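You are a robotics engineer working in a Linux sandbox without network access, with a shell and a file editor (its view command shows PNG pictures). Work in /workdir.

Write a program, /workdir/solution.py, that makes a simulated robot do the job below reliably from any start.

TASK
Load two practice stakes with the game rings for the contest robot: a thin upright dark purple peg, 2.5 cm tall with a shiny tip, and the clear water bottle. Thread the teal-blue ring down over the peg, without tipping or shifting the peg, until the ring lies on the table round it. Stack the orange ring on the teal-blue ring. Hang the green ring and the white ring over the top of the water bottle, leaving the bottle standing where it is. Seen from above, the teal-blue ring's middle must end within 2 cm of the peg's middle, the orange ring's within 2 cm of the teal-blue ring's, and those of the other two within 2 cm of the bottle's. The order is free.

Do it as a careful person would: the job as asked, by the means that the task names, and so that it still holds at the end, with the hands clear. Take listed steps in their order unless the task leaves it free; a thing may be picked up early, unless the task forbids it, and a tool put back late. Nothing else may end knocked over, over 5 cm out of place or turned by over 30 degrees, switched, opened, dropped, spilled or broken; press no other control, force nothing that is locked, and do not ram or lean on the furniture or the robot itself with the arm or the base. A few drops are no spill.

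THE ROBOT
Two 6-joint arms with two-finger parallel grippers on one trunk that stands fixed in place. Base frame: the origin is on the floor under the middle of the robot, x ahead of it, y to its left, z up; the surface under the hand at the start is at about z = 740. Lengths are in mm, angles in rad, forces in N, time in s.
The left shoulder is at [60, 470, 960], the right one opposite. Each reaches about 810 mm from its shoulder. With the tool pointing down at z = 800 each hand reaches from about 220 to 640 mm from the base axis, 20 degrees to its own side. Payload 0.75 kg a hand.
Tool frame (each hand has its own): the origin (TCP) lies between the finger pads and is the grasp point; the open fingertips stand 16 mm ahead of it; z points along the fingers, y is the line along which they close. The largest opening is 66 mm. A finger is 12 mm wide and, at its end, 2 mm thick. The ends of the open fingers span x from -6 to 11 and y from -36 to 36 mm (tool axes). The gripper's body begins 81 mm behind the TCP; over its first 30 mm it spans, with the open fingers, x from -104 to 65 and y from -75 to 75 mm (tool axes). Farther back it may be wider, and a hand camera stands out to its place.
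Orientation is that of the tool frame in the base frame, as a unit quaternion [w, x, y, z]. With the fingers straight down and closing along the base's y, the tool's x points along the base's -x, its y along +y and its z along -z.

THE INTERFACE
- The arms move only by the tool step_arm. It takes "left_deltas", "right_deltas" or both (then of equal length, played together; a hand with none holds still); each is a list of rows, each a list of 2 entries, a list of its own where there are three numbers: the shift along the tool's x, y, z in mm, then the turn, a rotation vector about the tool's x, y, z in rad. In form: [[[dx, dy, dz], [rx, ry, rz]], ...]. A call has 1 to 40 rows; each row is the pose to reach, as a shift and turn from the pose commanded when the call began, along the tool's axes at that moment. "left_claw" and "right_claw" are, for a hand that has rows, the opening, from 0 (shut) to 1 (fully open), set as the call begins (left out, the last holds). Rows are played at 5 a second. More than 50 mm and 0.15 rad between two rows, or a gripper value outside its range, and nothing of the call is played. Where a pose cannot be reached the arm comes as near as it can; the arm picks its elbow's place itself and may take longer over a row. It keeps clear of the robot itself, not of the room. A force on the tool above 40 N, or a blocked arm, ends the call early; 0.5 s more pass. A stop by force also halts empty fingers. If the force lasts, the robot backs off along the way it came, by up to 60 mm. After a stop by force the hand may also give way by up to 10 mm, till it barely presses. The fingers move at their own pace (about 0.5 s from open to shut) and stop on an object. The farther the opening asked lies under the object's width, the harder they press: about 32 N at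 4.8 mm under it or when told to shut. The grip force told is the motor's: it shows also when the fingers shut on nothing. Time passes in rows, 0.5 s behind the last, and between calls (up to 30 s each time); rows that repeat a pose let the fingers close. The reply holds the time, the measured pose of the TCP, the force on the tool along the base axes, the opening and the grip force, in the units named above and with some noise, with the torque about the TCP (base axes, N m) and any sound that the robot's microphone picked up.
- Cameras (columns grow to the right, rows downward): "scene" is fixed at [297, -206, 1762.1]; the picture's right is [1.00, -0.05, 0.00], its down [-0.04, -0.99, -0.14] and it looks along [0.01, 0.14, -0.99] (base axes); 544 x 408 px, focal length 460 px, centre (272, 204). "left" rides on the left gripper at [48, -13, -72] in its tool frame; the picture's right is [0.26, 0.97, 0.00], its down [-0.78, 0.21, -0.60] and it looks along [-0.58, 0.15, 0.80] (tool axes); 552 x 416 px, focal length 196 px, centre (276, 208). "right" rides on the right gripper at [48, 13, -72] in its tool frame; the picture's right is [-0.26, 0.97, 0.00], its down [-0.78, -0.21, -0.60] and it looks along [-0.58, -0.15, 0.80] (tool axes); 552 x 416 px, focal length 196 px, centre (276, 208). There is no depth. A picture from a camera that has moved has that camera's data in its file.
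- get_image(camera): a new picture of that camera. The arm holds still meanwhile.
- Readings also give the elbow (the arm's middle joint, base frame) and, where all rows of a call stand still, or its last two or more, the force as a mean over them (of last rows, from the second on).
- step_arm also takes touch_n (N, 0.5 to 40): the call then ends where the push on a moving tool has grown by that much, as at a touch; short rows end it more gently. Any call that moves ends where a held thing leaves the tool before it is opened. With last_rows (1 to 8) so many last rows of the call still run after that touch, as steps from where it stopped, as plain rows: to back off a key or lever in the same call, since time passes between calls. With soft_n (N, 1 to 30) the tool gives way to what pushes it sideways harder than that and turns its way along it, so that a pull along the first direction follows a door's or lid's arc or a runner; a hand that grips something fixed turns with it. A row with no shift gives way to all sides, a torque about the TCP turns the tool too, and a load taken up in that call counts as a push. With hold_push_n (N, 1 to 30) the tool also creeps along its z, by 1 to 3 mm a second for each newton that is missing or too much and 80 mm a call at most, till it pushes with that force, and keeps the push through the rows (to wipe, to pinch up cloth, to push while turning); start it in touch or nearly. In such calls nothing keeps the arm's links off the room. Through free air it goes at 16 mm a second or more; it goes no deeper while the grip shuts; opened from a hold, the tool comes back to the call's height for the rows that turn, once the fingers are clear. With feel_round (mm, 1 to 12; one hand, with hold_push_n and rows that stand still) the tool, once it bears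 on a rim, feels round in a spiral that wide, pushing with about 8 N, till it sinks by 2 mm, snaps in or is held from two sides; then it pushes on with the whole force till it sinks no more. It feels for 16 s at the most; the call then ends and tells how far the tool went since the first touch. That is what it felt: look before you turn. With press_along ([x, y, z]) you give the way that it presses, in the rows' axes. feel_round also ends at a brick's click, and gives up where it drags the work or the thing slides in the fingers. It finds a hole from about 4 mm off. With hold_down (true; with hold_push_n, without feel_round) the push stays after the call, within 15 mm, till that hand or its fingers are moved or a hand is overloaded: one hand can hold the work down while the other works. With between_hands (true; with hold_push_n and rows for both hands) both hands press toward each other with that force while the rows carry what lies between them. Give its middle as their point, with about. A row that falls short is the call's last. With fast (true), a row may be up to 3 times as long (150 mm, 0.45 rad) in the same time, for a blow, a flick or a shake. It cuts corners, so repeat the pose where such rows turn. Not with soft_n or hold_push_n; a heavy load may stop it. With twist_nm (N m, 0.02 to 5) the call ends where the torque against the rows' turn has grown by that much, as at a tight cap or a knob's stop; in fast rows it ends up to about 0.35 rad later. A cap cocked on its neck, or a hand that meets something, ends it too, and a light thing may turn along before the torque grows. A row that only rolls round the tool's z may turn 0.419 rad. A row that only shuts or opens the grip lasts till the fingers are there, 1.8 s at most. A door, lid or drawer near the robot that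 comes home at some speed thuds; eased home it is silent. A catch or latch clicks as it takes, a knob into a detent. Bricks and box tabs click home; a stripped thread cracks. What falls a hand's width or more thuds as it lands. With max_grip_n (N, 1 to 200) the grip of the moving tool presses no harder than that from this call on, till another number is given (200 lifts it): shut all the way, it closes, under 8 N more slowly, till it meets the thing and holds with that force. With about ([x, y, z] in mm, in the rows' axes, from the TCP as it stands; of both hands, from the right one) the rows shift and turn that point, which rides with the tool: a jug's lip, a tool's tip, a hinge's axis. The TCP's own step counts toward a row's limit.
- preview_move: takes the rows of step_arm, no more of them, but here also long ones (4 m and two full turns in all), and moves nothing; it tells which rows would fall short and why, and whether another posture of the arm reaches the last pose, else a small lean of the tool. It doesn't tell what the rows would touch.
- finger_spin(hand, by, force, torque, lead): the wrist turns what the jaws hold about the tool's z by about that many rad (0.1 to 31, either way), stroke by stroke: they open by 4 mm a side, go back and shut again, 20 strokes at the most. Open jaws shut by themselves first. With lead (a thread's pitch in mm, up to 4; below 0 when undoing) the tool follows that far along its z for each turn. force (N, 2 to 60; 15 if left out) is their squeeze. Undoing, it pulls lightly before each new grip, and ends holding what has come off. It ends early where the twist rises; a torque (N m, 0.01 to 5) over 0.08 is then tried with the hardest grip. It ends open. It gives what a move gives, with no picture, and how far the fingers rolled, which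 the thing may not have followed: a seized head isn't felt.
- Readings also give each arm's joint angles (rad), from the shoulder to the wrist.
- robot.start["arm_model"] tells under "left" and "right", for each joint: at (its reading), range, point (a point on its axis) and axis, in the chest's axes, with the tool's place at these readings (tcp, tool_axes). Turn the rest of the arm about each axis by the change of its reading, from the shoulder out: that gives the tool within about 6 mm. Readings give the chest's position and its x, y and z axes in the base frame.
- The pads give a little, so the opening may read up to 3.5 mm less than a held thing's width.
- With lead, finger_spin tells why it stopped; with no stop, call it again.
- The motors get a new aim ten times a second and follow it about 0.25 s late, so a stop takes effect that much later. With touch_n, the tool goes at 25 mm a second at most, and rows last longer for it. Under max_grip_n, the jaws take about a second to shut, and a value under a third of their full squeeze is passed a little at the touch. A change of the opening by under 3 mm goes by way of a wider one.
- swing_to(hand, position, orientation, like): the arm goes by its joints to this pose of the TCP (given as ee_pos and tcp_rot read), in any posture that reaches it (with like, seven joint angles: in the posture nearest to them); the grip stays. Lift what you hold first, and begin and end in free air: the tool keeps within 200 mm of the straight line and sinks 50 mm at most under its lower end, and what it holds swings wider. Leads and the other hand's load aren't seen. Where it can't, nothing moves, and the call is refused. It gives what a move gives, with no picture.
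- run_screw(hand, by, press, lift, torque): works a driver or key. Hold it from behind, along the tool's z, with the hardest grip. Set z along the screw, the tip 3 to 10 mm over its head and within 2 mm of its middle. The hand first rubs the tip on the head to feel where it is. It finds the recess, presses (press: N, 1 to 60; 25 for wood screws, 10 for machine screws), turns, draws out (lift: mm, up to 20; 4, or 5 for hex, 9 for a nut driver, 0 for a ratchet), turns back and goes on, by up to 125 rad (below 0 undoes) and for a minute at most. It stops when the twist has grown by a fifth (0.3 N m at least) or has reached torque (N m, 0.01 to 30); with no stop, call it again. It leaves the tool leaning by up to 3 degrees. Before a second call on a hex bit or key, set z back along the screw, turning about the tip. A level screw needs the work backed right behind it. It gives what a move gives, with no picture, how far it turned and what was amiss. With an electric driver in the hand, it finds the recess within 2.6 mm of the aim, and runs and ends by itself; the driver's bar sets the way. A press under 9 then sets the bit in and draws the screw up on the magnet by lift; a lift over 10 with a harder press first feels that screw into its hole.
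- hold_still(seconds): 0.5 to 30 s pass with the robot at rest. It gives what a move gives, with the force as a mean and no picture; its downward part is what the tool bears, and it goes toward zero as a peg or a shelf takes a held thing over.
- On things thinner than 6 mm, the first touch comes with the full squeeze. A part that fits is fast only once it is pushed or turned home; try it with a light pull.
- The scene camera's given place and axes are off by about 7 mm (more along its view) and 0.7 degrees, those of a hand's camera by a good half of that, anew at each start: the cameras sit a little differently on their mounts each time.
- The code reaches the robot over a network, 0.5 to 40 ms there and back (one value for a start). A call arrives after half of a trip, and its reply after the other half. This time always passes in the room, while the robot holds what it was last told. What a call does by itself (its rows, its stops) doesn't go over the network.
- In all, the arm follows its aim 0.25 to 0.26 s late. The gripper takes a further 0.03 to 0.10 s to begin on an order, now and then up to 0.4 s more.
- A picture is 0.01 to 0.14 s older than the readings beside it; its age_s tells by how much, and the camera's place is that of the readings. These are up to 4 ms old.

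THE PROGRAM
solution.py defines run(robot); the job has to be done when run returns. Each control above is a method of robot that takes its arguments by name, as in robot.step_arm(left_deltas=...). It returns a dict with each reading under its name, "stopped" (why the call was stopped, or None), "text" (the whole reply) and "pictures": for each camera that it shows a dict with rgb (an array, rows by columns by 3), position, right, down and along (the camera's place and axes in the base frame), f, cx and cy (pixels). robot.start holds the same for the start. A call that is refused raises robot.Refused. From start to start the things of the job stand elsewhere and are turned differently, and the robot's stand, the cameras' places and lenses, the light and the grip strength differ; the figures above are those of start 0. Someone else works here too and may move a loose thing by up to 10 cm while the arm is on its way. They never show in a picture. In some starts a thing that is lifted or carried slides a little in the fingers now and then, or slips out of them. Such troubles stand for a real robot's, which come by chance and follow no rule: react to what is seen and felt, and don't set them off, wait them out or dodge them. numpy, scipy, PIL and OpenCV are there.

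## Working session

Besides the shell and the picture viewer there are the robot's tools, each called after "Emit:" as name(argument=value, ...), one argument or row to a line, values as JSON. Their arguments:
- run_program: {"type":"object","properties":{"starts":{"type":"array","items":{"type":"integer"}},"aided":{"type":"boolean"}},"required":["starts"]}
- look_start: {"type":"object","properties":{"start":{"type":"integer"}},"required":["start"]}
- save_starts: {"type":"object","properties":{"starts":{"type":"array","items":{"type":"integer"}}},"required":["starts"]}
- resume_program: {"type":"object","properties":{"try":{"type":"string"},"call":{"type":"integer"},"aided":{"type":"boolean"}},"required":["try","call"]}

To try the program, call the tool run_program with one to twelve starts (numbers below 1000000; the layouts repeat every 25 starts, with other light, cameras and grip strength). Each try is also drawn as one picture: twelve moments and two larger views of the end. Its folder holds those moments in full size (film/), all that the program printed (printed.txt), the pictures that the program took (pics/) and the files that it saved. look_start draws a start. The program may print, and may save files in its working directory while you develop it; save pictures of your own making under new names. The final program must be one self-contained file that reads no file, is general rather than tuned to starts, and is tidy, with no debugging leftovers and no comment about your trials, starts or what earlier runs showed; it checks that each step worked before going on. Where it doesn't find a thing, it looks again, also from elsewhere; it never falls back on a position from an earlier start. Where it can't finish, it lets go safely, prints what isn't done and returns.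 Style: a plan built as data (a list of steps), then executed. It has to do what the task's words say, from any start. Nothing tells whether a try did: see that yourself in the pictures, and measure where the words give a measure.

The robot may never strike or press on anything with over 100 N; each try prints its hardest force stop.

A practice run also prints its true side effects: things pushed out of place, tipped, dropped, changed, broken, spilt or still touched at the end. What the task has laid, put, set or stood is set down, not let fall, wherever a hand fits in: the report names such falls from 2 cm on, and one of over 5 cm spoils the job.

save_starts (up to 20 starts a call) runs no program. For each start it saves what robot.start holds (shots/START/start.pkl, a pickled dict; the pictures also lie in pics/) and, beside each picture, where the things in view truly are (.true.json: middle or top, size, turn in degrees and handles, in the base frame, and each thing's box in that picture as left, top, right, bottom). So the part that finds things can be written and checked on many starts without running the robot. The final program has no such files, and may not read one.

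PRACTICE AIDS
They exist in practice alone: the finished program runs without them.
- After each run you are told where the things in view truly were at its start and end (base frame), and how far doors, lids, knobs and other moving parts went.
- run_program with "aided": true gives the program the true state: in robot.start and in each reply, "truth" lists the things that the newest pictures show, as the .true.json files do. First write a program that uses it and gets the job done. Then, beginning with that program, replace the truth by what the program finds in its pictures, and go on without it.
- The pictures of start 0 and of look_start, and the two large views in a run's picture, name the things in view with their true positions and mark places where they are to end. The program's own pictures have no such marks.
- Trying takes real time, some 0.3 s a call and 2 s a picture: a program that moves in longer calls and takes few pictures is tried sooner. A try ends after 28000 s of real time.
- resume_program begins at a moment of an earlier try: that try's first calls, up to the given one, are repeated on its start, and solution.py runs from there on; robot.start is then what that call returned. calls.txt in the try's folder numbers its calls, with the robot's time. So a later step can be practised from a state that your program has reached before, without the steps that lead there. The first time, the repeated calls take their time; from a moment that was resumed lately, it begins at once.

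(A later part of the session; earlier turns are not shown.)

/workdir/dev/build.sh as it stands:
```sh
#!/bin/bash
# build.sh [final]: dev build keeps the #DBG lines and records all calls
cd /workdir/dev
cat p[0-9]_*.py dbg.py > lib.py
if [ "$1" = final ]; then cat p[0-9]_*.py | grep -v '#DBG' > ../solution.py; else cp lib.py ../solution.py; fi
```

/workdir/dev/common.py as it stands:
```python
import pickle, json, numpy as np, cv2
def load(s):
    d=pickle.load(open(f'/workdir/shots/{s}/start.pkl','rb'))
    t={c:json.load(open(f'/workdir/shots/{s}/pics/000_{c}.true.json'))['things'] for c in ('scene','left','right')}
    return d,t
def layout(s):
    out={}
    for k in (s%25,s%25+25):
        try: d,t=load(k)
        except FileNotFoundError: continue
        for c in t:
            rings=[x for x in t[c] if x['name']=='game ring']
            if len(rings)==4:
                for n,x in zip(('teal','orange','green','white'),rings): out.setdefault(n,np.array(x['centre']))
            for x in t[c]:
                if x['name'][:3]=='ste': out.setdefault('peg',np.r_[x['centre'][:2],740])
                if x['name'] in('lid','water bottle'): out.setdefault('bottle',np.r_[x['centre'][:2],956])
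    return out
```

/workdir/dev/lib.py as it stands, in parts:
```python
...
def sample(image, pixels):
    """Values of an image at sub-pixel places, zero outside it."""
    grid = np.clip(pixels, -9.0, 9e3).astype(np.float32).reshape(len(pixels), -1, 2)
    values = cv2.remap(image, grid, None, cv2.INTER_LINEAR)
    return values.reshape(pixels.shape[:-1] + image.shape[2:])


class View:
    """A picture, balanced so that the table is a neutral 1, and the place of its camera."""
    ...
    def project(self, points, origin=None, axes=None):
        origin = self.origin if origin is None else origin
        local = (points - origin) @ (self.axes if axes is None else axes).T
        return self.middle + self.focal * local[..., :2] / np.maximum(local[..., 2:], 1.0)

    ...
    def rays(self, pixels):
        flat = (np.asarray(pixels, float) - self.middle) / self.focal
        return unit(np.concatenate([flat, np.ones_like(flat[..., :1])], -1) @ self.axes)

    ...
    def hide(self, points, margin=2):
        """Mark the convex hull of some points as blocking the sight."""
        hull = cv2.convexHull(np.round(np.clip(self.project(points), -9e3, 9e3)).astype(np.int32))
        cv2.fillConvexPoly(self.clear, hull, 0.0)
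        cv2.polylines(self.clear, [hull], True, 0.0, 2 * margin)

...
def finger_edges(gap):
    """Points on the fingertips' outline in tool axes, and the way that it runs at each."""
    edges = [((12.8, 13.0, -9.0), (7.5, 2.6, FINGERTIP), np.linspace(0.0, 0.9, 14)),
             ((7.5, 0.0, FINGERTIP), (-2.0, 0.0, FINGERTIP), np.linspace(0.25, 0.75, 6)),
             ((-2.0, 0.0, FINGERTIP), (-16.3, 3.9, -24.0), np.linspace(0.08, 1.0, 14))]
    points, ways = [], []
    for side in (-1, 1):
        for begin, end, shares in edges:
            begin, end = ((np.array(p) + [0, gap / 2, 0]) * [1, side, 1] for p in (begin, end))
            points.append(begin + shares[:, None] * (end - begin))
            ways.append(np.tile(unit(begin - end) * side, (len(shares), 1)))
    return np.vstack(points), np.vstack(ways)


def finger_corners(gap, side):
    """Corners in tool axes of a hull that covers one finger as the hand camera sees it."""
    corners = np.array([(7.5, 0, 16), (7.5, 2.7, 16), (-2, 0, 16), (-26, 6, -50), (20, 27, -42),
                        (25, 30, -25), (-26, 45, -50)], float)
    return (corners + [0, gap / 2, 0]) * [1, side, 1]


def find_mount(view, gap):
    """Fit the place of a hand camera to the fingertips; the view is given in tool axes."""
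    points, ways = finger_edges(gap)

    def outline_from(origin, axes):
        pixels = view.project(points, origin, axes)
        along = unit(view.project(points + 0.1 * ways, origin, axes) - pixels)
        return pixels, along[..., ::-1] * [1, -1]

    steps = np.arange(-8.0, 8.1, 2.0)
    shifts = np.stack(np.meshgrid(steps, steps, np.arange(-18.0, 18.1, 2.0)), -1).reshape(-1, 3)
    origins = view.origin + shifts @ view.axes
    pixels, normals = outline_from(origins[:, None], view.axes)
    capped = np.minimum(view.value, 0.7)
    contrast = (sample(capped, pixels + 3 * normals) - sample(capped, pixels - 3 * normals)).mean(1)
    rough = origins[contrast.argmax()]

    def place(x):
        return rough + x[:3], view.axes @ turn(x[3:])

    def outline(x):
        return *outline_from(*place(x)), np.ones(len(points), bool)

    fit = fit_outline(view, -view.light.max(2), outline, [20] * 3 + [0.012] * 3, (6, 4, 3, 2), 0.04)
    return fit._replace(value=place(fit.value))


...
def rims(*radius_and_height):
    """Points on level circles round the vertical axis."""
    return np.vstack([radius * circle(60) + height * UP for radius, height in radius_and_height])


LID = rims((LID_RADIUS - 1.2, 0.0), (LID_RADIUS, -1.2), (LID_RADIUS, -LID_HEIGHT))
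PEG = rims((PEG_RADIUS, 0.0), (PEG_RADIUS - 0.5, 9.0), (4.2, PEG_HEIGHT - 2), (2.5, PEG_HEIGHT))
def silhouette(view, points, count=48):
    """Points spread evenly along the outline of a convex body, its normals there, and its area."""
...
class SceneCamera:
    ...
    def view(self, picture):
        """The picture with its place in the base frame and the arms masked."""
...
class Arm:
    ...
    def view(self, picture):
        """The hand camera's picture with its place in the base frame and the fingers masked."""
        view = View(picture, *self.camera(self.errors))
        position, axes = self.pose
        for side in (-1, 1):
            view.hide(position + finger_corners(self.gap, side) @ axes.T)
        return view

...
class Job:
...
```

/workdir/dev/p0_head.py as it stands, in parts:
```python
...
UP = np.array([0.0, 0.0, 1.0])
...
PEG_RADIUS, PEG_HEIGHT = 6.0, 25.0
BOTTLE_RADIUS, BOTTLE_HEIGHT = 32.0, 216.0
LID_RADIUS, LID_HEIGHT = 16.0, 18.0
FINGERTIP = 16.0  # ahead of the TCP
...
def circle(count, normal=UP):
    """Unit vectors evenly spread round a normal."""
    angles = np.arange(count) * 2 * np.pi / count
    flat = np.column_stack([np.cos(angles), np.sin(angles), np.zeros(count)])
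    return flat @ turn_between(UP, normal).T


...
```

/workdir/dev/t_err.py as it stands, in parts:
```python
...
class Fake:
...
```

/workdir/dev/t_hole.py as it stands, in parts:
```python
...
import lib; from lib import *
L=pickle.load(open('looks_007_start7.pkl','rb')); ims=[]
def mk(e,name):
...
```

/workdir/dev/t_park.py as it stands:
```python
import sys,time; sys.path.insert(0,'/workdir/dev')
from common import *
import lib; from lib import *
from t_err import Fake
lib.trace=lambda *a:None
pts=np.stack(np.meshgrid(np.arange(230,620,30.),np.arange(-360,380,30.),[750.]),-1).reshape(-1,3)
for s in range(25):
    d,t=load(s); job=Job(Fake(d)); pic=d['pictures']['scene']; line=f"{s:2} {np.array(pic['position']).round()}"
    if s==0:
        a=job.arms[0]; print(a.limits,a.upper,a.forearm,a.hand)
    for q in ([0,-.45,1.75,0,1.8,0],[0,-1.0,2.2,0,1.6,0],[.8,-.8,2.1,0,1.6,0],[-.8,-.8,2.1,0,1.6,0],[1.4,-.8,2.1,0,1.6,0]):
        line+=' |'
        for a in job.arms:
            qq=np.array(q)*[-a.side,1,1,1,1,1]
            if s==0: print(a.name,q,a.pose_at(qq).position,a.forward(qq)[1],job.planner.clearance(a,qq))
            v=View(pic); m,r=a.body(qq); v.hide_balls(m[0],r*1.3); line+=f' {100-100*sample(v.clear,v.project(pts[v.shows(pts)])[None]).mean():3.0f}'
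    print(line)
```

```bash
cd /workdir/dev && python t_park.py 2>&1 | cut -c1-200; grep -n "thread\|move\|TROUBLE\|STEP\|LEFT" ../runs/007_start7/trace.txt | head -70 | cut -c1-220
```

```text
[[-3.1  3.1]
 [-1.8  1.2]
 [ 0.   3.1]
 [-3.1  3.1]
 [ 0.1  2.2]
 [-3.1  3.1]] 305.8255385019374 299.95928056988 199.71424586143075
left [0, -0.45, 1.75, 0, 1.8, 0] [ 280.6  470.2 1136.7] [[ -16.7  470.2 1256. ]] [137.1]
right [0, -0.45, 1.75, 0, 1.8, 0] [ 280.6 -469.8 1136.8] [[ -16.8 -469.8 1256. ]] [302.]
left [0, -1.0, 2.2, 0, 1.6, 0] [ 186.3  470.2 1092.7] [[-160.1  470.2 1172.2]] [241.7]
right [0, -1.0, 2.2, 0, 1.6, 0] [ 186.4 -469.8 1092.7] [[-160.2 -469.8 1172.2]] [241.8]
left [0.8, -0.8, 2.1, 0, 1.6, 0] [ 173.8  587.2 1098. ] [[ -60.9  345.6 1211.7]] [246.9]
right [0.8, -0.8, 2.1, 0, 1.6, 0] [ 173.8 -586.8 1098.1] [[ -61.  -345.2 1211.7]] [246.9]
left [-0.8, -0.8, 2.1, 0, 1.6, 0] [ 173.8  353.2 1098. ] [[ -60.9  594.8 1211.7]] [246.9]
right [-0.8, -0.8, 2.1, 0, 1.6, 0] [ 173.8 -352.8 1098.1] [[ -61.  -594.4 1211.7]] [246.9]
left [1.4, -0.8, 2.1, 0, 1.6, 0] [  87.8  631.  1098. ] [[  30.6  299.  1211.7]] [247.]
right [1.4, -0.8, 2.1, 0, 1.6, 0] [  87.8 -630.6 1098.1] [[  30.6 -298.6 1211.7]] [247.]
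 0 [ 297. -206. 1762.] |   0   0 |   0   0 |   0   0 |   0   0 |   0   0
 1 [ 556.  -92. 1787.] |   0   0 |   0   0 |   0   0 |   0   0 |   0   0
 2 [ 768.  167. 2074.] |   0   0 |   0   0 |   0   0 |   0   0 |   0   0
 3 [ 523.  206. 1697.] |   0   0 |   0   0 |   0   0 |   0   0 |   0   0
 4 [ 334.  665. 1342.] |  31   0 |   0   0 |   0   0 |   0   0 |   0   0
 5 [ 380. -123. 1873.] |   0   0 |   0   0 |   0   0 |   0   0 |   0   0
 6 [-160. -517. 1418.] |   0  42 |   0  27 |   0  85 |   0  19 |   0  74
 7 [ 155. -648. 1540.] |   0  76 |   0  20 |   0   5 |   0  30 |   0   0
 8 [ 599.  -22. 1757.] |   0   0 |   0   0 |   0   0 |   0   0 |   0   0
 9 [ 329.  -81. 2150.] |   0   0 |   0   0 |   0   0 |   0   0 |   0   0
10 [ 501. -573. 1462.] |   0   0 |   0   0 |   0   0 |   0   0 |   0   0
11 [ 518.  152. 2091.] |   0   0 |   0   0 |   0   0 |   0   0 |   0   0
12 [ 441. -217. 1703.] |   0   0 |   0   0 |   0   0 |   0   0 |   0   0
13 [ 600.   65. 1664.] |   0   0 |   0   0 |   0   0 |   0   0 |   0   0
14 [ 138. -152. 2091.] |   0   0 |   0   0 |   0   0 |   0   2 |   0   0
15 [ 523.   34. 1788.] |   0   0 |   0   0 |   0   0 |   0   0 |   0   0
16 [ 661. -231. 2047.] |   0   0 |   0   0 |   0   0 |   0   0 |   0   0
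17 [ 629.   64. 1757.] |   0   0 |   0   0 |   0   0 |   0   0 |   0   0
18 [-314.  513. 1339.] |   0   0 |  37   0 |  26   0 |   0   0 |   0   0
19 [ 582.   58. 1682.] |   0   0 |   0   0 |   0   0 |   0   0 |   0   0
20 [ -33.  123. 2136.] |   0   0 |   0   0 |   0   0 |   1   0 |   0   0
21 [ 630.  -35. 1734.] |   0   0 |   0   0 |   0   0 |   0   0 |   0   0
22 [ 359. -308. 2066.] |   0   0 |   0   0 |   0   0 |   0   0 |   0   0
23 [ 474. -226. 2108.] |   0   0 |   0   0 |   0   0 |   0   0 |   0   0
24 [ 396. -215. 1727.] |   0   0 |   0   0 |   0   0 |   0   0 |   0   0
35:[5] STEP Step(ring='teal', stake='peg', after=None) left 1.64 [  0.  -23.4 -52.3]
40:[10]  move left [498.7 248.  798.4] err [ 0.7 -0.6  1. ] [0.8, -0.5, 4.3]
44:[12]  move left [496.7 260.8 769.1] err [0.1 0.5 0.6] [4.8, -4.8, 3.9]
48:[14]  move left [496.4 263.7 761.8] err [-0.4 -0.5  1. ] [0.1, -2.2, 7.1]
51:[17]  move left [496.7 263.5 827.5] err [-1.   0.1 -2.8] [-2.7, 1.3, -7.4]
60:[21]  move left [344.2  40.4 810. ] err [-1.2  0.9 -3.1] [-7.0, 19.5, 1.9]
61:[22]  move left [344.2  40.4 810. ] err [ 1.6 -0.8  1.5] [6.1, -16.3, -5.9]
62:[23]  move left [344.2  40.4 810. ] err [-0.3 -0.2  1.5] [2.4, -3.5, 1.7]
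63:[24]  move left [344.2  40.4 791. ] err [-0.5  1.  -1.8] [-1.5, -0.4, 4.3]
64:[25]  move left [344.2  40.4 791. ] err [ 0.4 -0.6  0.6] [5.8, -16.2, -8.1]
68:[26]  thread 27.32 [ 0.5 -0.8 28.1] [ 0.1  0.3 57.3] (array([374.,  68., 784.]), 1) (array([373.,  68., 752.]), 0)
69:[27]  move left [344.2  40.5 770.8] err [-0.7  1.3 -2.2] [-4.1, 10.6, 3.3]
70:[28]  move left [344.2  40.5 770.8] err [ 1.5 -2.1  3.1] [5.9, -15.8, -8.2]
71:[29]  move left [344.2  40.5 770.8] err [-0.3  0.4 -0.1] [0.6, 1.2, 3.5]
75:[30]  thread 7.32 [-0.3  0.6  7. ] [ 0.   0.1 57.3] (array([373.,  69., 762.]), 1) (array([373.,  68., 752.]), 0)
76:[31]  move left [344.4  40.  763.7] err [-0.9  1.3 -0.7] [-8.0, 18.2, 5.9]
79:[32]  thread 0.0 [-0.9  1.4 -0.7] [ 0.  -0.2 57.3] (array([372.,  70., 755.]), 1) (array([373.,  68., 752.]), 0)
80:[34]  move left [333.5  31.5 795.2] err [0.1 0.1 0.4] [0.1, 3.2, -8.3]
85:[36] LEFT (array([373.,  69., 753.]), 0) (array([373.,  68., 752.]), 0)
86:[36] STEP Step(ring='orange', stake='peg', after='teal') left 0.88 [  0.  -23.4 -52.3]
91:[40]  move left [292.2 167.  798.5] err [0.6 0.2 2.2] [1.1, -3.0, 4.4]
94:[42]  move left [284.  177.  769.3] err [ 0.1 -0.7 -0.1] [2.0, -3.4, 4.6]
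97:[44]  move left [282.1 179.5 761.9] err [ 0.1 -0.5  0.6] [4.1, -6.2, 7.6]
100:[47]  move left [282.1 179.3 827.3] err [-0.2  2.  -3.2] [-1.6, 2.4, -9.7]
107:[51]  move left [347.9  36.9 809.9] err [-0.1  1.2 -2. ] [-8.7, 23.0, 2.5]
108:[52]  move left [347.9  36.9 809.9] err [ 0.3 -1.1  1.7] [8.9, -20.3, -5.6]
109:[53]  move left [347.9  36.9 809.9] err [-0.8  1.3 -1.2] [-8.6, 22.9, 2.1]
110:[54]  move left [347.9  36.9 790.9] err [ 1.  -0.7  0.1] [-0.3, -1.2, 3.5]
113:[55]  thread 1.38 [ 1.  -0.7  1.2] [-0.2  0.8 57.3] (array([374.,  70., 782.]), 1) (array([373.,  68., 752.]), 0)
114:[56]  move left [348.   36.7 789.5] err [-0.8  0.8  0.2] [-8.9, 22.5, 2.7]
117:[57]  thread 0.0 [-0.7  0.7  0.5] [-0.  -0.3 57.3] (array([372.,  71., 781.]), 0) (array([373.,  68., 752.]), 0)
118:[59]  move left [338.3  25.8 821.7] err [ 0.5  0.2 -0.1] [-0.9, 3.8, -8.3]
124:[61] LEFT (array([372.,  71., 779.]), 0) (array([373.,  68., 752.]), 0)
125:[61] STEP Step(ring='green', stake='bottle', after=None) right 0.83 [  0.   23.4 -52.3]
131:[67]  move right [ 481.3 -308.9  798.4] err [-1.3 -1.5  1.1] [1.9, 0.7, 5.3]
134:[69]  move right [ 468.1 -309.   769.2] err [-0.1  1.1  0.3] [3.9, 0.5, 5.2]
138:[71]  move right [ 465.5 -310.   762. ] err [ 1.6 -1.   1.2] [16.3, 4.6, 8.1]
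141:[74]  move right [ 465.9 -311.2  827.2] err [-1.2  0.5 -3.1] [-0.3, 0.2, -9.0]
148:[79]  move right [ 479.1 -134.6 1000.1] err [-0.  -0.6  3.9] [16.6, 12.1, 3.1]
149:[80]  move right [ 479.1 -134.6 1000.1] err [ 0.1  0.5 -2.2] [0.1, -0.4, 6.1]
150:[81]  move right [ 479.1 -134.6 1000.1] err [ 0.2 -0.3 -1.4] [-4.1, -2.8, -7.7]
151:[82]  move right [ 479.1 -134.6  981.1] err [ 1.3 -1.1  1. ] [1.7, 0.3, 5.7]
155:[83]  thread 52.0 [-0.7 -2.6 52.9] [-0.8  0.7 57.3] (array([ 507., -104.,  971.]), 1) (array([ 507., -102.,  950.]), 0)
156:[84]  move right [ 479.4 -134.8  961.3] err [-0.2  0.4  0.3] [1.0, 1.3, 6.9]
160:[85]  thread 32.0 [-2.2 -1.2 32.2] [ 0.1 -0.5 57.3] (array([ 505., -103.,  951.]), 1) (array([ 507., -102.,  950.]), 0)
161:[86]  move right [ 479.1 -134.5 1000.4] err [-0.2 -0.6  0. ] [0.2, 1.1, -8.9]
166:[89]  move right [ 479.8 -134.6  999.9] err [-0.8 -1.   3. ] [16.3, 12.3, 2.2]
167:[90]  move right [ 479.8 -134.6  999.9] err [ 0.3  0.1 -3.4] [-9.9, -5.8, -1.1]
168:[91]  move right [ 479.8 -134.6  999.9] err [-0.2 -0.1  3. ] [2.8, 2.4, -6.7]
169:[92]  move right [ 479.8 -134.6  980.9] err [-0.1 -0.1 -1.4] [1.5, 0.9, 6.0]
173:[93]  thread 52.0 [-1.8 -1.6 50.5] [-0.1  0.7 57.3] (array([ 506., -104.,  968.]), 1) (array([ 507., -102.,  950.]), 0)
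174:[94]  move right [ 479.9 -135.   960.7] err [ 0.1  0.2 -0.7] [1.9, 2.7, 5.5]
178:[95]  thread 32.0 [-2.1 -1.4 30.8] [ 0.2 -0.3 57.3] (array([ 505., -104.,  948.]), 1) (array([ 507., -102.,  950.]), 0)
179:[96]  move right [ 479.8 -134.8  998.8] err [-0.4 -0.9  2.3] [0.8, 1.4, -8.4]
184:[99]  move right [ 480.1 -134.7  999.7] err [-0.4 -0.6  3.8] [17.0, 11.9, 2.5]
185:[100]  move right [ 480.1 -134.7  999.7] err [-0.6  0.8 -1.3] [-13.0, -10.3, -4.0]
186:[101]  move right [ 480.1 -134.7  980.7] err [-0.5  0.4  0.2] [1.0, 1.7, 5.4]
190:[102]  thread 52.0 [-2.3 -1.  52.2] [-0.3  0.3 57.3] (array([ 505., -103.,  968.]), 0) (array([ 507., -102.,  950.]), 0)
191:[103]  move right [ 480.1 -135.1  960.6] err [ 0.  -0.3  0. ] [0.5, 0.6, 6.4]
195:[104]  thread 32.0 [-1.9 -2.1 31.6] [ 0.2 -0.3 57.3] (array([ 506., -104.,  948.]), 1) (array([ 507., -102.,  950.]), 0)
196:[105]  move right [ 480.2 -135.4  999.5] err [ 0.9 -1.   1.6] [0.4, -0.2, -8.4]
197:[105] TROUBLE the ring does not get in line with the water bottle
198:[106]  move right [ 481.1 -136.4 1031.2] err [-0.5 -0.1 -0.6] [1.3, 0.4, -8.3]
200:[109]  move right [ 452.7 -283.2  763.5] err [ 1.1 -0.7  0.6] [4.9, 3.0, 6.5]
201:[111]  move right [ 464.  -274.8  796.4] err [-1.1  0.2 -3.2] [-0.5, -1.8, -8.1]
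204:[113] STEP Step(ring='green', stake='bottle', after=None) right 0.83 [  0.   23.4 -52.3]
210:[117]  move right [ 481.5 -300.5  798.4] err [-0.9 -1.5  1.1] [3.7, 1.3, 6.3]
215:[119]  move right [ 468.6 -303.   769.3] err [ 0.4 -0.3 -0.4] [2.9, 0.8, 5.3]
220:[121]  move right [ 465.4 -303.8  762. ] err [1.8 0.7 1.7] [11.8, 3.8, 8.9]
225:[124]  move right [ 466.8 -303.   828.4] err [-1.5 -0.7 -4.6] [0.8, 0.2, -9.0]
```

```bash
cd /workdir/dev && python t_hole.py
```

```text
78 y [ 1.6 -1.5 -9.9] 1.0 48
78 rgb [ 1.9 -1.3 -9. ] 1.0 48
78 like [ 1.2 -1.6 -5.9] 1.0 48
83 y [ 1.2 -0.9 -0.2] 1.0 12
83 rgb [ 0.1 -1.1  1.2] 1.0 12
83 like [ 1.  -1.1 -0.1] 1.0 12
85 y [ 3.1  0.5 -3.3] 0.86 12
85 rgb [ 4.3  0.8 -4. ] 0.85 11
85 like [ 4.5  0.6 -4.2] 0.93 13
160 y [-0.6 -0.9  2.9] 1.0 12
160 rgb [-0.8 -0.9  3.2] 1.0 11
160 like [ 0.9 -0.7  1.1] 1.0 11
162 y [ 0.5 -0.   1.7] 0.86 12
162 rgb [ 8.2  2.6 -5.8] 0.83 15
162 like [ 2.1  0.2 -0. ] 1.0 17
171 y [-0.2 -0.7  1.9] 0.64 7
171 rgb [ 11.2   3.4 -10.4] 0.89 16
171 like [ 15.3   4.5 -14.9] 0.73 16
26 peg [-1.3 -2.1 -0. ] 0.52 11 0.0
30 peg [-0.4  0.3 -0. ] 0.76 19 0.0
32 peg [-0.4 -1.  -0. ] 0.56 14 0.0
36 peg [-0.2  1.1  0. ] 0.67 32 0.002192917466163624
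55 peg [-1.5 -1.6 -0. ] 0.4 8 0.0
61 peg [-2.5 -1.1 -0. ] 0.43 13 0.060919001314051764
```

View /workdir/dev/h.png

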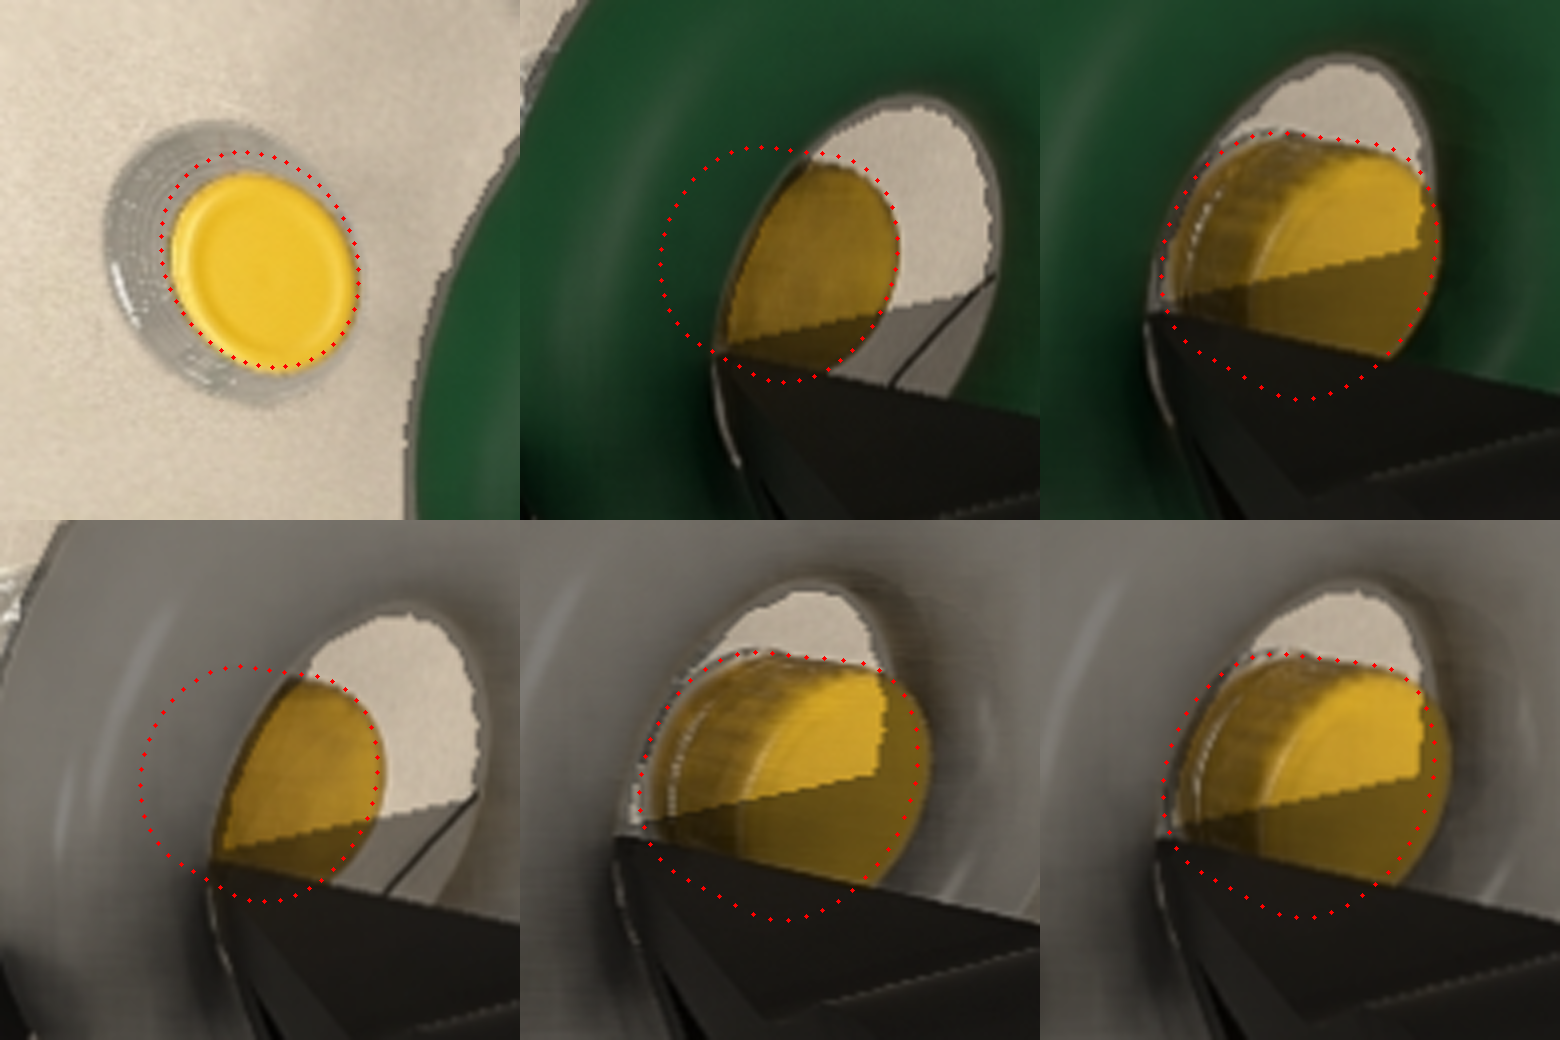

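```bash
cd /workdir/dev && cat > t_mask.py <<'EOF'
import sys,pickle; sys.path.insert(0,'/workdir/dev')
import numpy as np
import lib; from lib import *
from t_err import Fake
lib.trace=lambda *a:None
start,LOG=pickle.load(open('/workdir/runs/007_start7/log.pkl','rb'))
job=Job(Fake(start)); ims=[]
def parts(gap,side):
    blade=[(7.5,0,16),(7.5,2.7,16),(-2,0,16),(-2,2.7,16),(13,13.5,-9),(-26,6,-50),(-26,30,-50)]
    lump=[(13,13.5,-9),(25,30,-25),(20,27,-42),(-26,6,-50),(-26,45,-50)]
    return [(np.array(c,float)+[0,gap/2,0])*[1,side,1] for c in (blade,lump)]
for i in (36,40,78,155):
    j=i-1
    while LOG[j][0]!='get_image': j+=1
    r=LOG[j][2]; cam=LOG[j][1]['camera']; arm=[a for a in job.arms if a.name==cam][0]
    gap=[x[2][cam+'_finger_gap'] for x in LOG[:j+1] if cam+'_finger_gap' in x[2]][-1]
    pic=r['pictures'][cam]; v=View(pic,*arm.mount)
    im=cv2.resize(((pic['rgb']/255.)**.6*255).astype(np.uint8),None,fx=1.5,fy=1.5)
    for side in(-1,1):
        for c in parts(gap,side):
            cv2.polylines(im,[cv2.convexHull((np.clip(v.project(c),-9e3,9e3)*1.5).astype(np.int32))],True,(255,0,0),1)
        cv2.polylines(im,[cv2.convexHull((np.clip(v.project(finger_corners(gap,side)),-9e3,9e3)*1.5).astype(np.int32))],True,(0,0,255),1)
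    ims.append(im); print(i,gap)
cv2.imwrite('h.png',np.vstack([np.hstack(ims[:2]),np.hstack(ims[2:])])[...,::-1])
EOF
python t_mask.py
```

```text
36 30.5
40 41.2
78 25.8
155 25.1
```

View /workdir/dev/h.png

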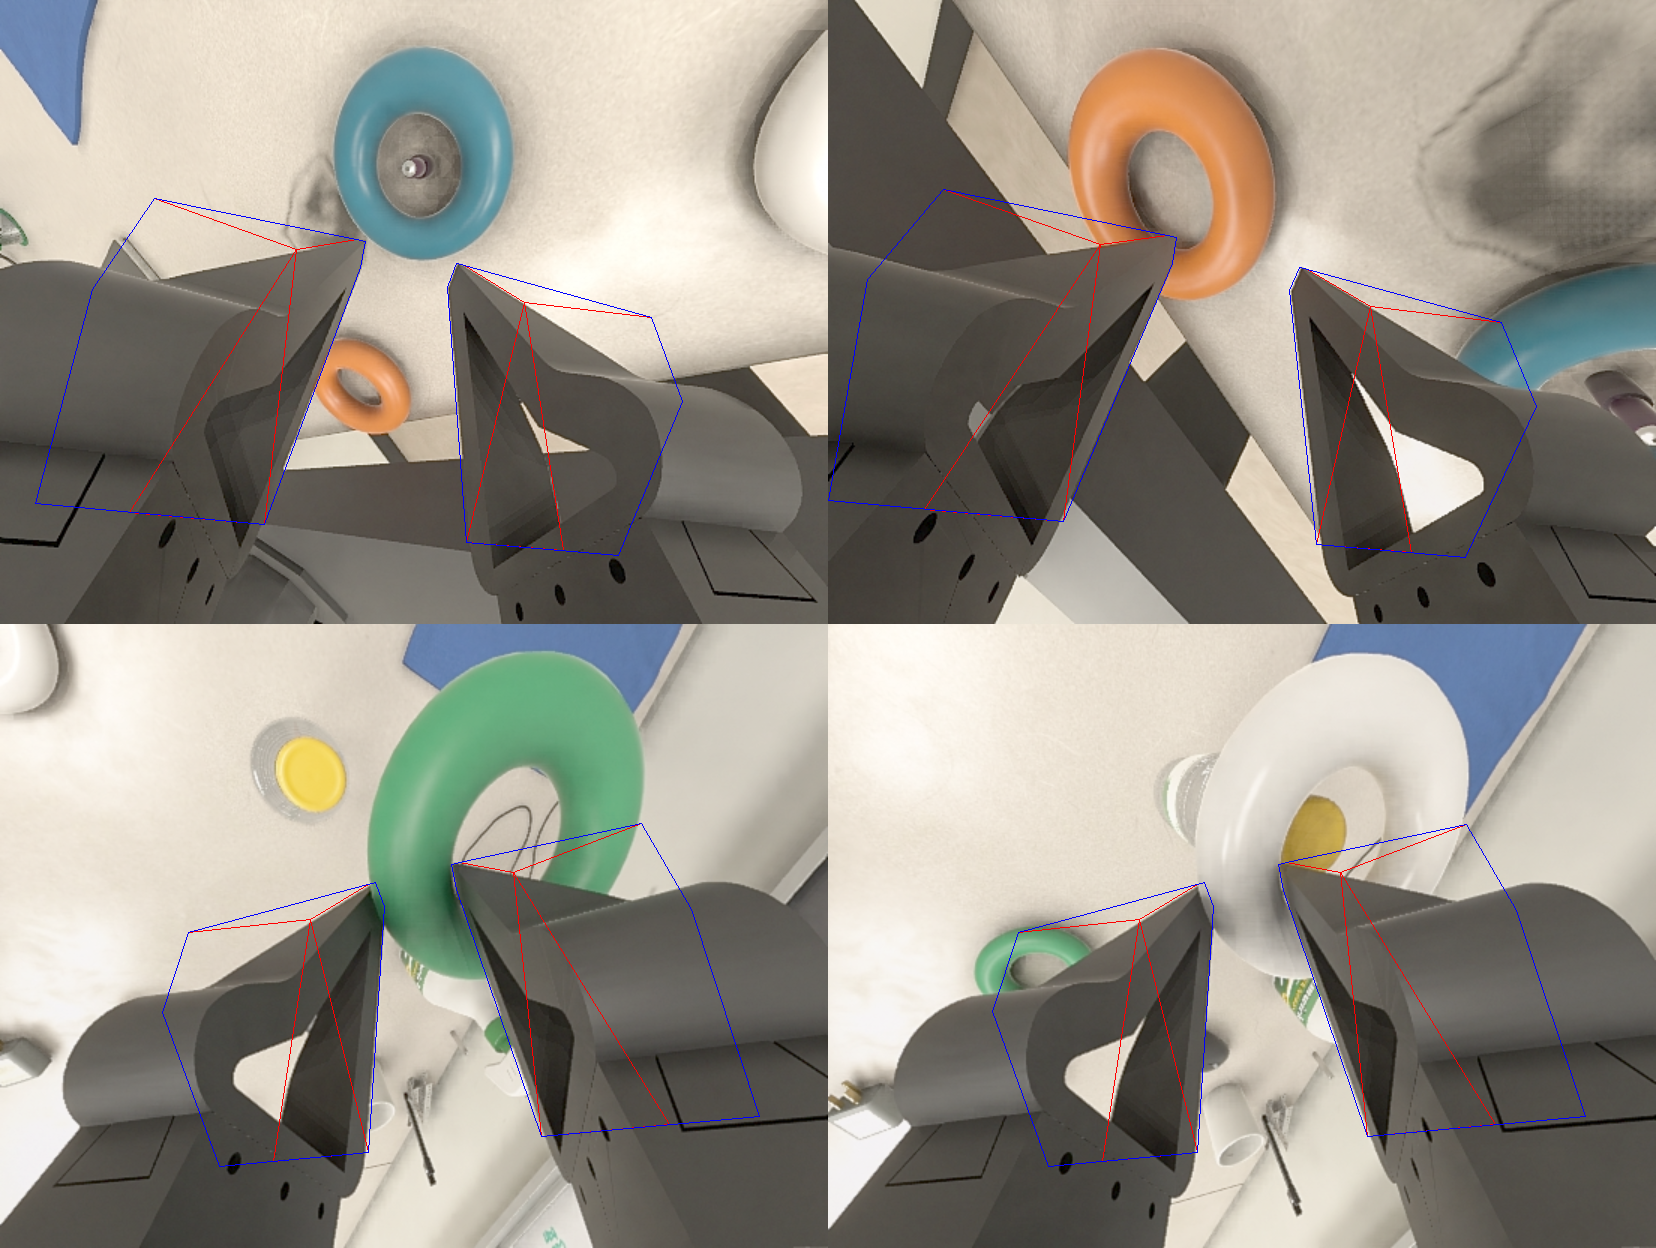

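```bash
cd /workdir/dev && python - <<'EOF'
import re
s=open('t_mask.py').read()
s=s.replace("""    blade=[(7.5,0,16),(7.5,2.7,16),(-2,0,16),(-2,2.7,16),(13,13.5,-9),(-26,6,-50),(-26,30,-50)]
    lump=[(13,13.5,-9),(25,30,-25),(20,27,-42),(-26,6,-50),(-26,45,-50)]
""","""    blade=[(7.5,0,16),(7.5,2.7,16),(-2,0,16),(16.5,20.5,-26),(-33,8,-68),(-33,40,-68)]
    lump=[(x,y,z) for x,z in((17,-28),(21,-42),(-33,-68),(20,-60)) for y in (20,55)]
""")
s=s.replace("    ims.append(im); print(i,gap)","""    ims.append(im); print(i,gap)
    if i==78:
        for px in((413,187),(480,173),(130,247),(75,252),(43,300)):
            r=v.rays(px); print(px,[ (v.origin+r*(z-v.origin[2])/r[2]).round() for z in(-20,-30,-40)])""")
s=s.replace("        cv2.polylines(im,[cv2.convexHull((np.clip(v.project(finger_corners(gap,side)),-9e3,9e3)*1.5).astype(np.int32))],True,(0,0,255),1)\n","")
open('t_mask.py','w').write(s)
EOF
python t_mask.py
```

```text
36 30.5
40 41.2
78 25.8
(413, 187) [array([  6.,  45., -20.]), array([ 14.,  39., -30.]), array([ 22.,  32., -40.])]
(480, 173) [array([  6.,  64., -20.]), array([ 14.,  54., -30.]), array([ 22.,  44., -40.])]
(130, 247) [array([  5., -61., -20.]), array([ 13., -48., -30.]), array([ 21., -34., -40.])]
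(75, 252) [array([  8., -86., -20.]), array([ 15., -68., -30.]), array([ 23., -50., -40.])]
(43, 300) [array([ -19., -135.,  -20.]), array([  -7., -108.,  -30.]), array([  6., -81., -40.])]
155 25.1
```

View /workdir/dev/h.png

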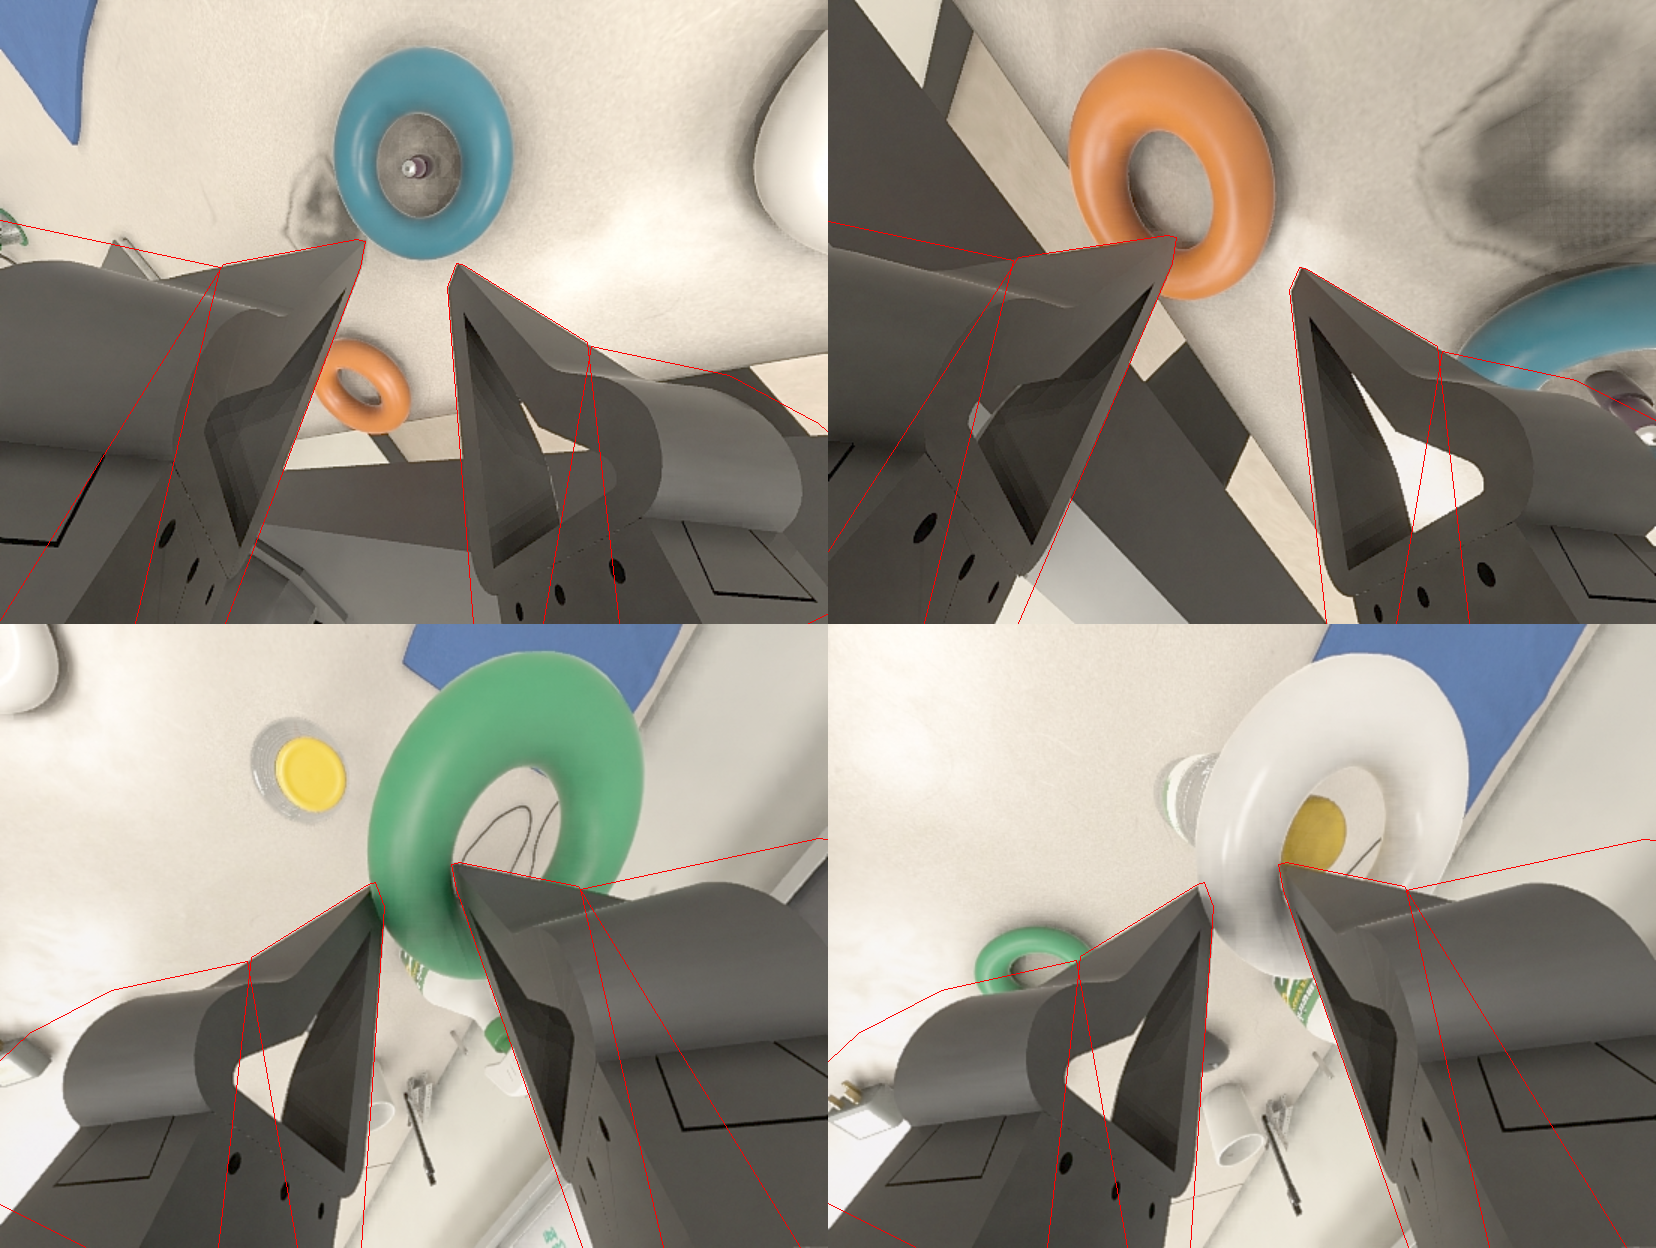

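```bash
cd /workdir/dev && python - <<'EOF'
s=open('p1_vision.py').read()
old=s[s.index("def finger_corners"):s.index("def find_mount")]
new='''def finger_hulls(gap):
    """Corners in tool axes of hulls that cover the fingers' blades and their carriers."""
    blade = [(7.5, 0, 16), (7.5, 2.7, 16), (-2, 0, 16), (16.5, 20.5, -26), (-33, 8, -68), (-33, 40, -68)]
    carrier = [(x, y, z) for x, z in ((15.5, -29), (20, -42), (20, -60), (-33, -68)) for y in (20, 48)]
    return [(np.array(hull) + [0, gap / 2, 0]) * [1, side, 1] for hull in (blade, carrier) for side in (-1, 1)]


'''
s=s.replace(old,new)
s=s.replace("LID = rims((LID_RADIUS - 1.2, 0.0), (LID_RADIUS, -1.2), (LID_RADIUS, -LID_HEIGHT))","LID = rims((LID_RADIUS - 1.5, 0.0), (LID_RADIUS - 0.6, -1.2), (LID_RADIUS, -12.0), (LID_RADIUS, -LID_HEIGHT))")
open('p1_vision.py','w').write(s)
s=open('p0_head.py').read()
s=s.replace("LID_RADIUS, LID_HEIGHT = 16.0, 18.0","LID_RADIUS, LID_HEIGHT = 15.7, 18.0")
open('p0_head.py','w').write(s)
s=open('p2_arm.py').read()
s=s.replace("""        for side in (-1, 1):
            view.hide(position + finger_corners(self.gap, side) @ axes.T)
""","""        for hull in finger_hulls(self.gap):
            view.hide(position + hull @ axes.T)
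""")
open('p2_arm.py','w').write(s)
EOF
./build.sh; cat > t_tip.py <<'EOF'
import sys,pickle; sys.path.insert(0,'/workdir/dev')
import numpy as np
import lib; from lib import *
L=pickle.load(open('looks_007_start7.pkl','rb')); ims=[]
def mk(e,name):
    v=View(e['pic'],e[name]['origin'],e[name]['axes']); v.clear=e[name]['clear'].astype(np.float32); return v
def tip(view,foot):
    steps=np.arange(-12.,12.1,1.)
    feet=foot+np.stack(np.meshgrid(steps,steps,[0.]),-1).reshape(-1,3)
    top=feet[:,None]+PEG_HEIGHT*UP
    def at(points): return sample(view.value,view.project(points))
    core=at(top+1.8*circle(8)).mean(1)
    around=np.percentile(at(top+7.5*circle(16)),75,axis=1)
    c=(core-around)*(sample(view.clear,view.project(top+4*circle(8))).min(1)>.9)
    return feet[c.argmax()],c.max(),core[c.argmax()]
print(sorted(L))
for i in(19,20,26,30,32,36,49,50,55,57,61,40):
    if i not in L: continue
    e=L[i]; v=mk(e,'peg'); foot=e['peg']['place']; f,c,k=tip(v,foot); print(i,f-foot,round(c,2),round(k,2),'decoy',[round(float(tip(v,foot+d)[1]),2) for d in np.array([[25,0,0],[0,25,0],[-25,0,0],[0,-25,0],[80,0,0]])])
    pts,n,_=silhouette(v,foot+PEG,24); px=v.project(pts); c=px.mean(0); h=40
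    im=(e['pic']['rgb']*(0.75+0.25*v.clear[...,None])).astype(np.uint8); im=cv2.resize(cv2.getRectSubPix(im,(2*h,2*h),tuple(c)),None,fx=5,fy=5,interpolation=cv2.INTER_CUBIC)
    for p in px: cv2.circle(im,tuple(((p-c+h)*5).astype(int).tolist()),1,(255,0,0),-1)
    cv2.circle(im,tuple(((v.project(f+25*UP)-c+h)*5).astype(int).tolist()),2,(0,255,0),-1)
    cv2.putText(im,str(i),(4,16),0,.55,(255,0,0),2); ims.append(im)
while len(ims)%4: ims.append(ims[0]*0)
cv2.imwrite('h.png',np.vstack([np.hstack(ims[i:i+4]) for i in range(0,len(ims),4)])[...,::-1])
EOF
python t_tip.py
```

```text
[0, 3, 5, 9, 11, 13, 15, 18, 20, 26, 30, 32, 36, 39, 41, 43, 45, 48, 50, 55, 57, 61, 66, 68, 70, 72, 75, 78, 83, 85, 88, 93, 95, 98, 102, 104, 113, 116, 118, 120, 122, 125, 128, 139, 142, 144, 146, 148, 151, 154, 160, 162, 165, 169, 171, 174, 180, 182, 191, 194, 196, 198, 200]
20 [-1. -1.  0.] 0.12 0.96 decoy [0.01, 0.03, 0.01, 0.02, 0.0]
26 [-1. -4.  0.] 0.06 0.66 decoy [0.04, -0.0, -0.0, -0.0, 0.02]
30 [ 8. -8.  0.] 0.09 0.57 decoy [0.0, -0.0, 0.0, 0.03, 0.01]
32 [  5. -12.   0.] 0.03 0.47 decoy [-0.0, -0.0, 0.0, 0.07, 0.01]
36 [-1. -2.  0.] 0.39 0.89 decoy [-0.0, -0.0, 0.09, 0.07, 0.03]
50 [-1. -1.  0.] 0.37 0.98 decoy [0.06, 0.05, -0.0, 0.01, 0.0]
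55 [-1.  0.  0.] 0.29 0.62 decoy [0.07, 0.1, -0.0, -0.0, 0.01]
57 [ 0. -3.  0.] 0.29 0.67 decoy [0.04, 0.09, -0.0, -0.0, 0.01]
61 [-1. -2.  0.] 0.31 0.69 decoy [-0.0, -0.0, 0.02, -0.0, 0.03]
```

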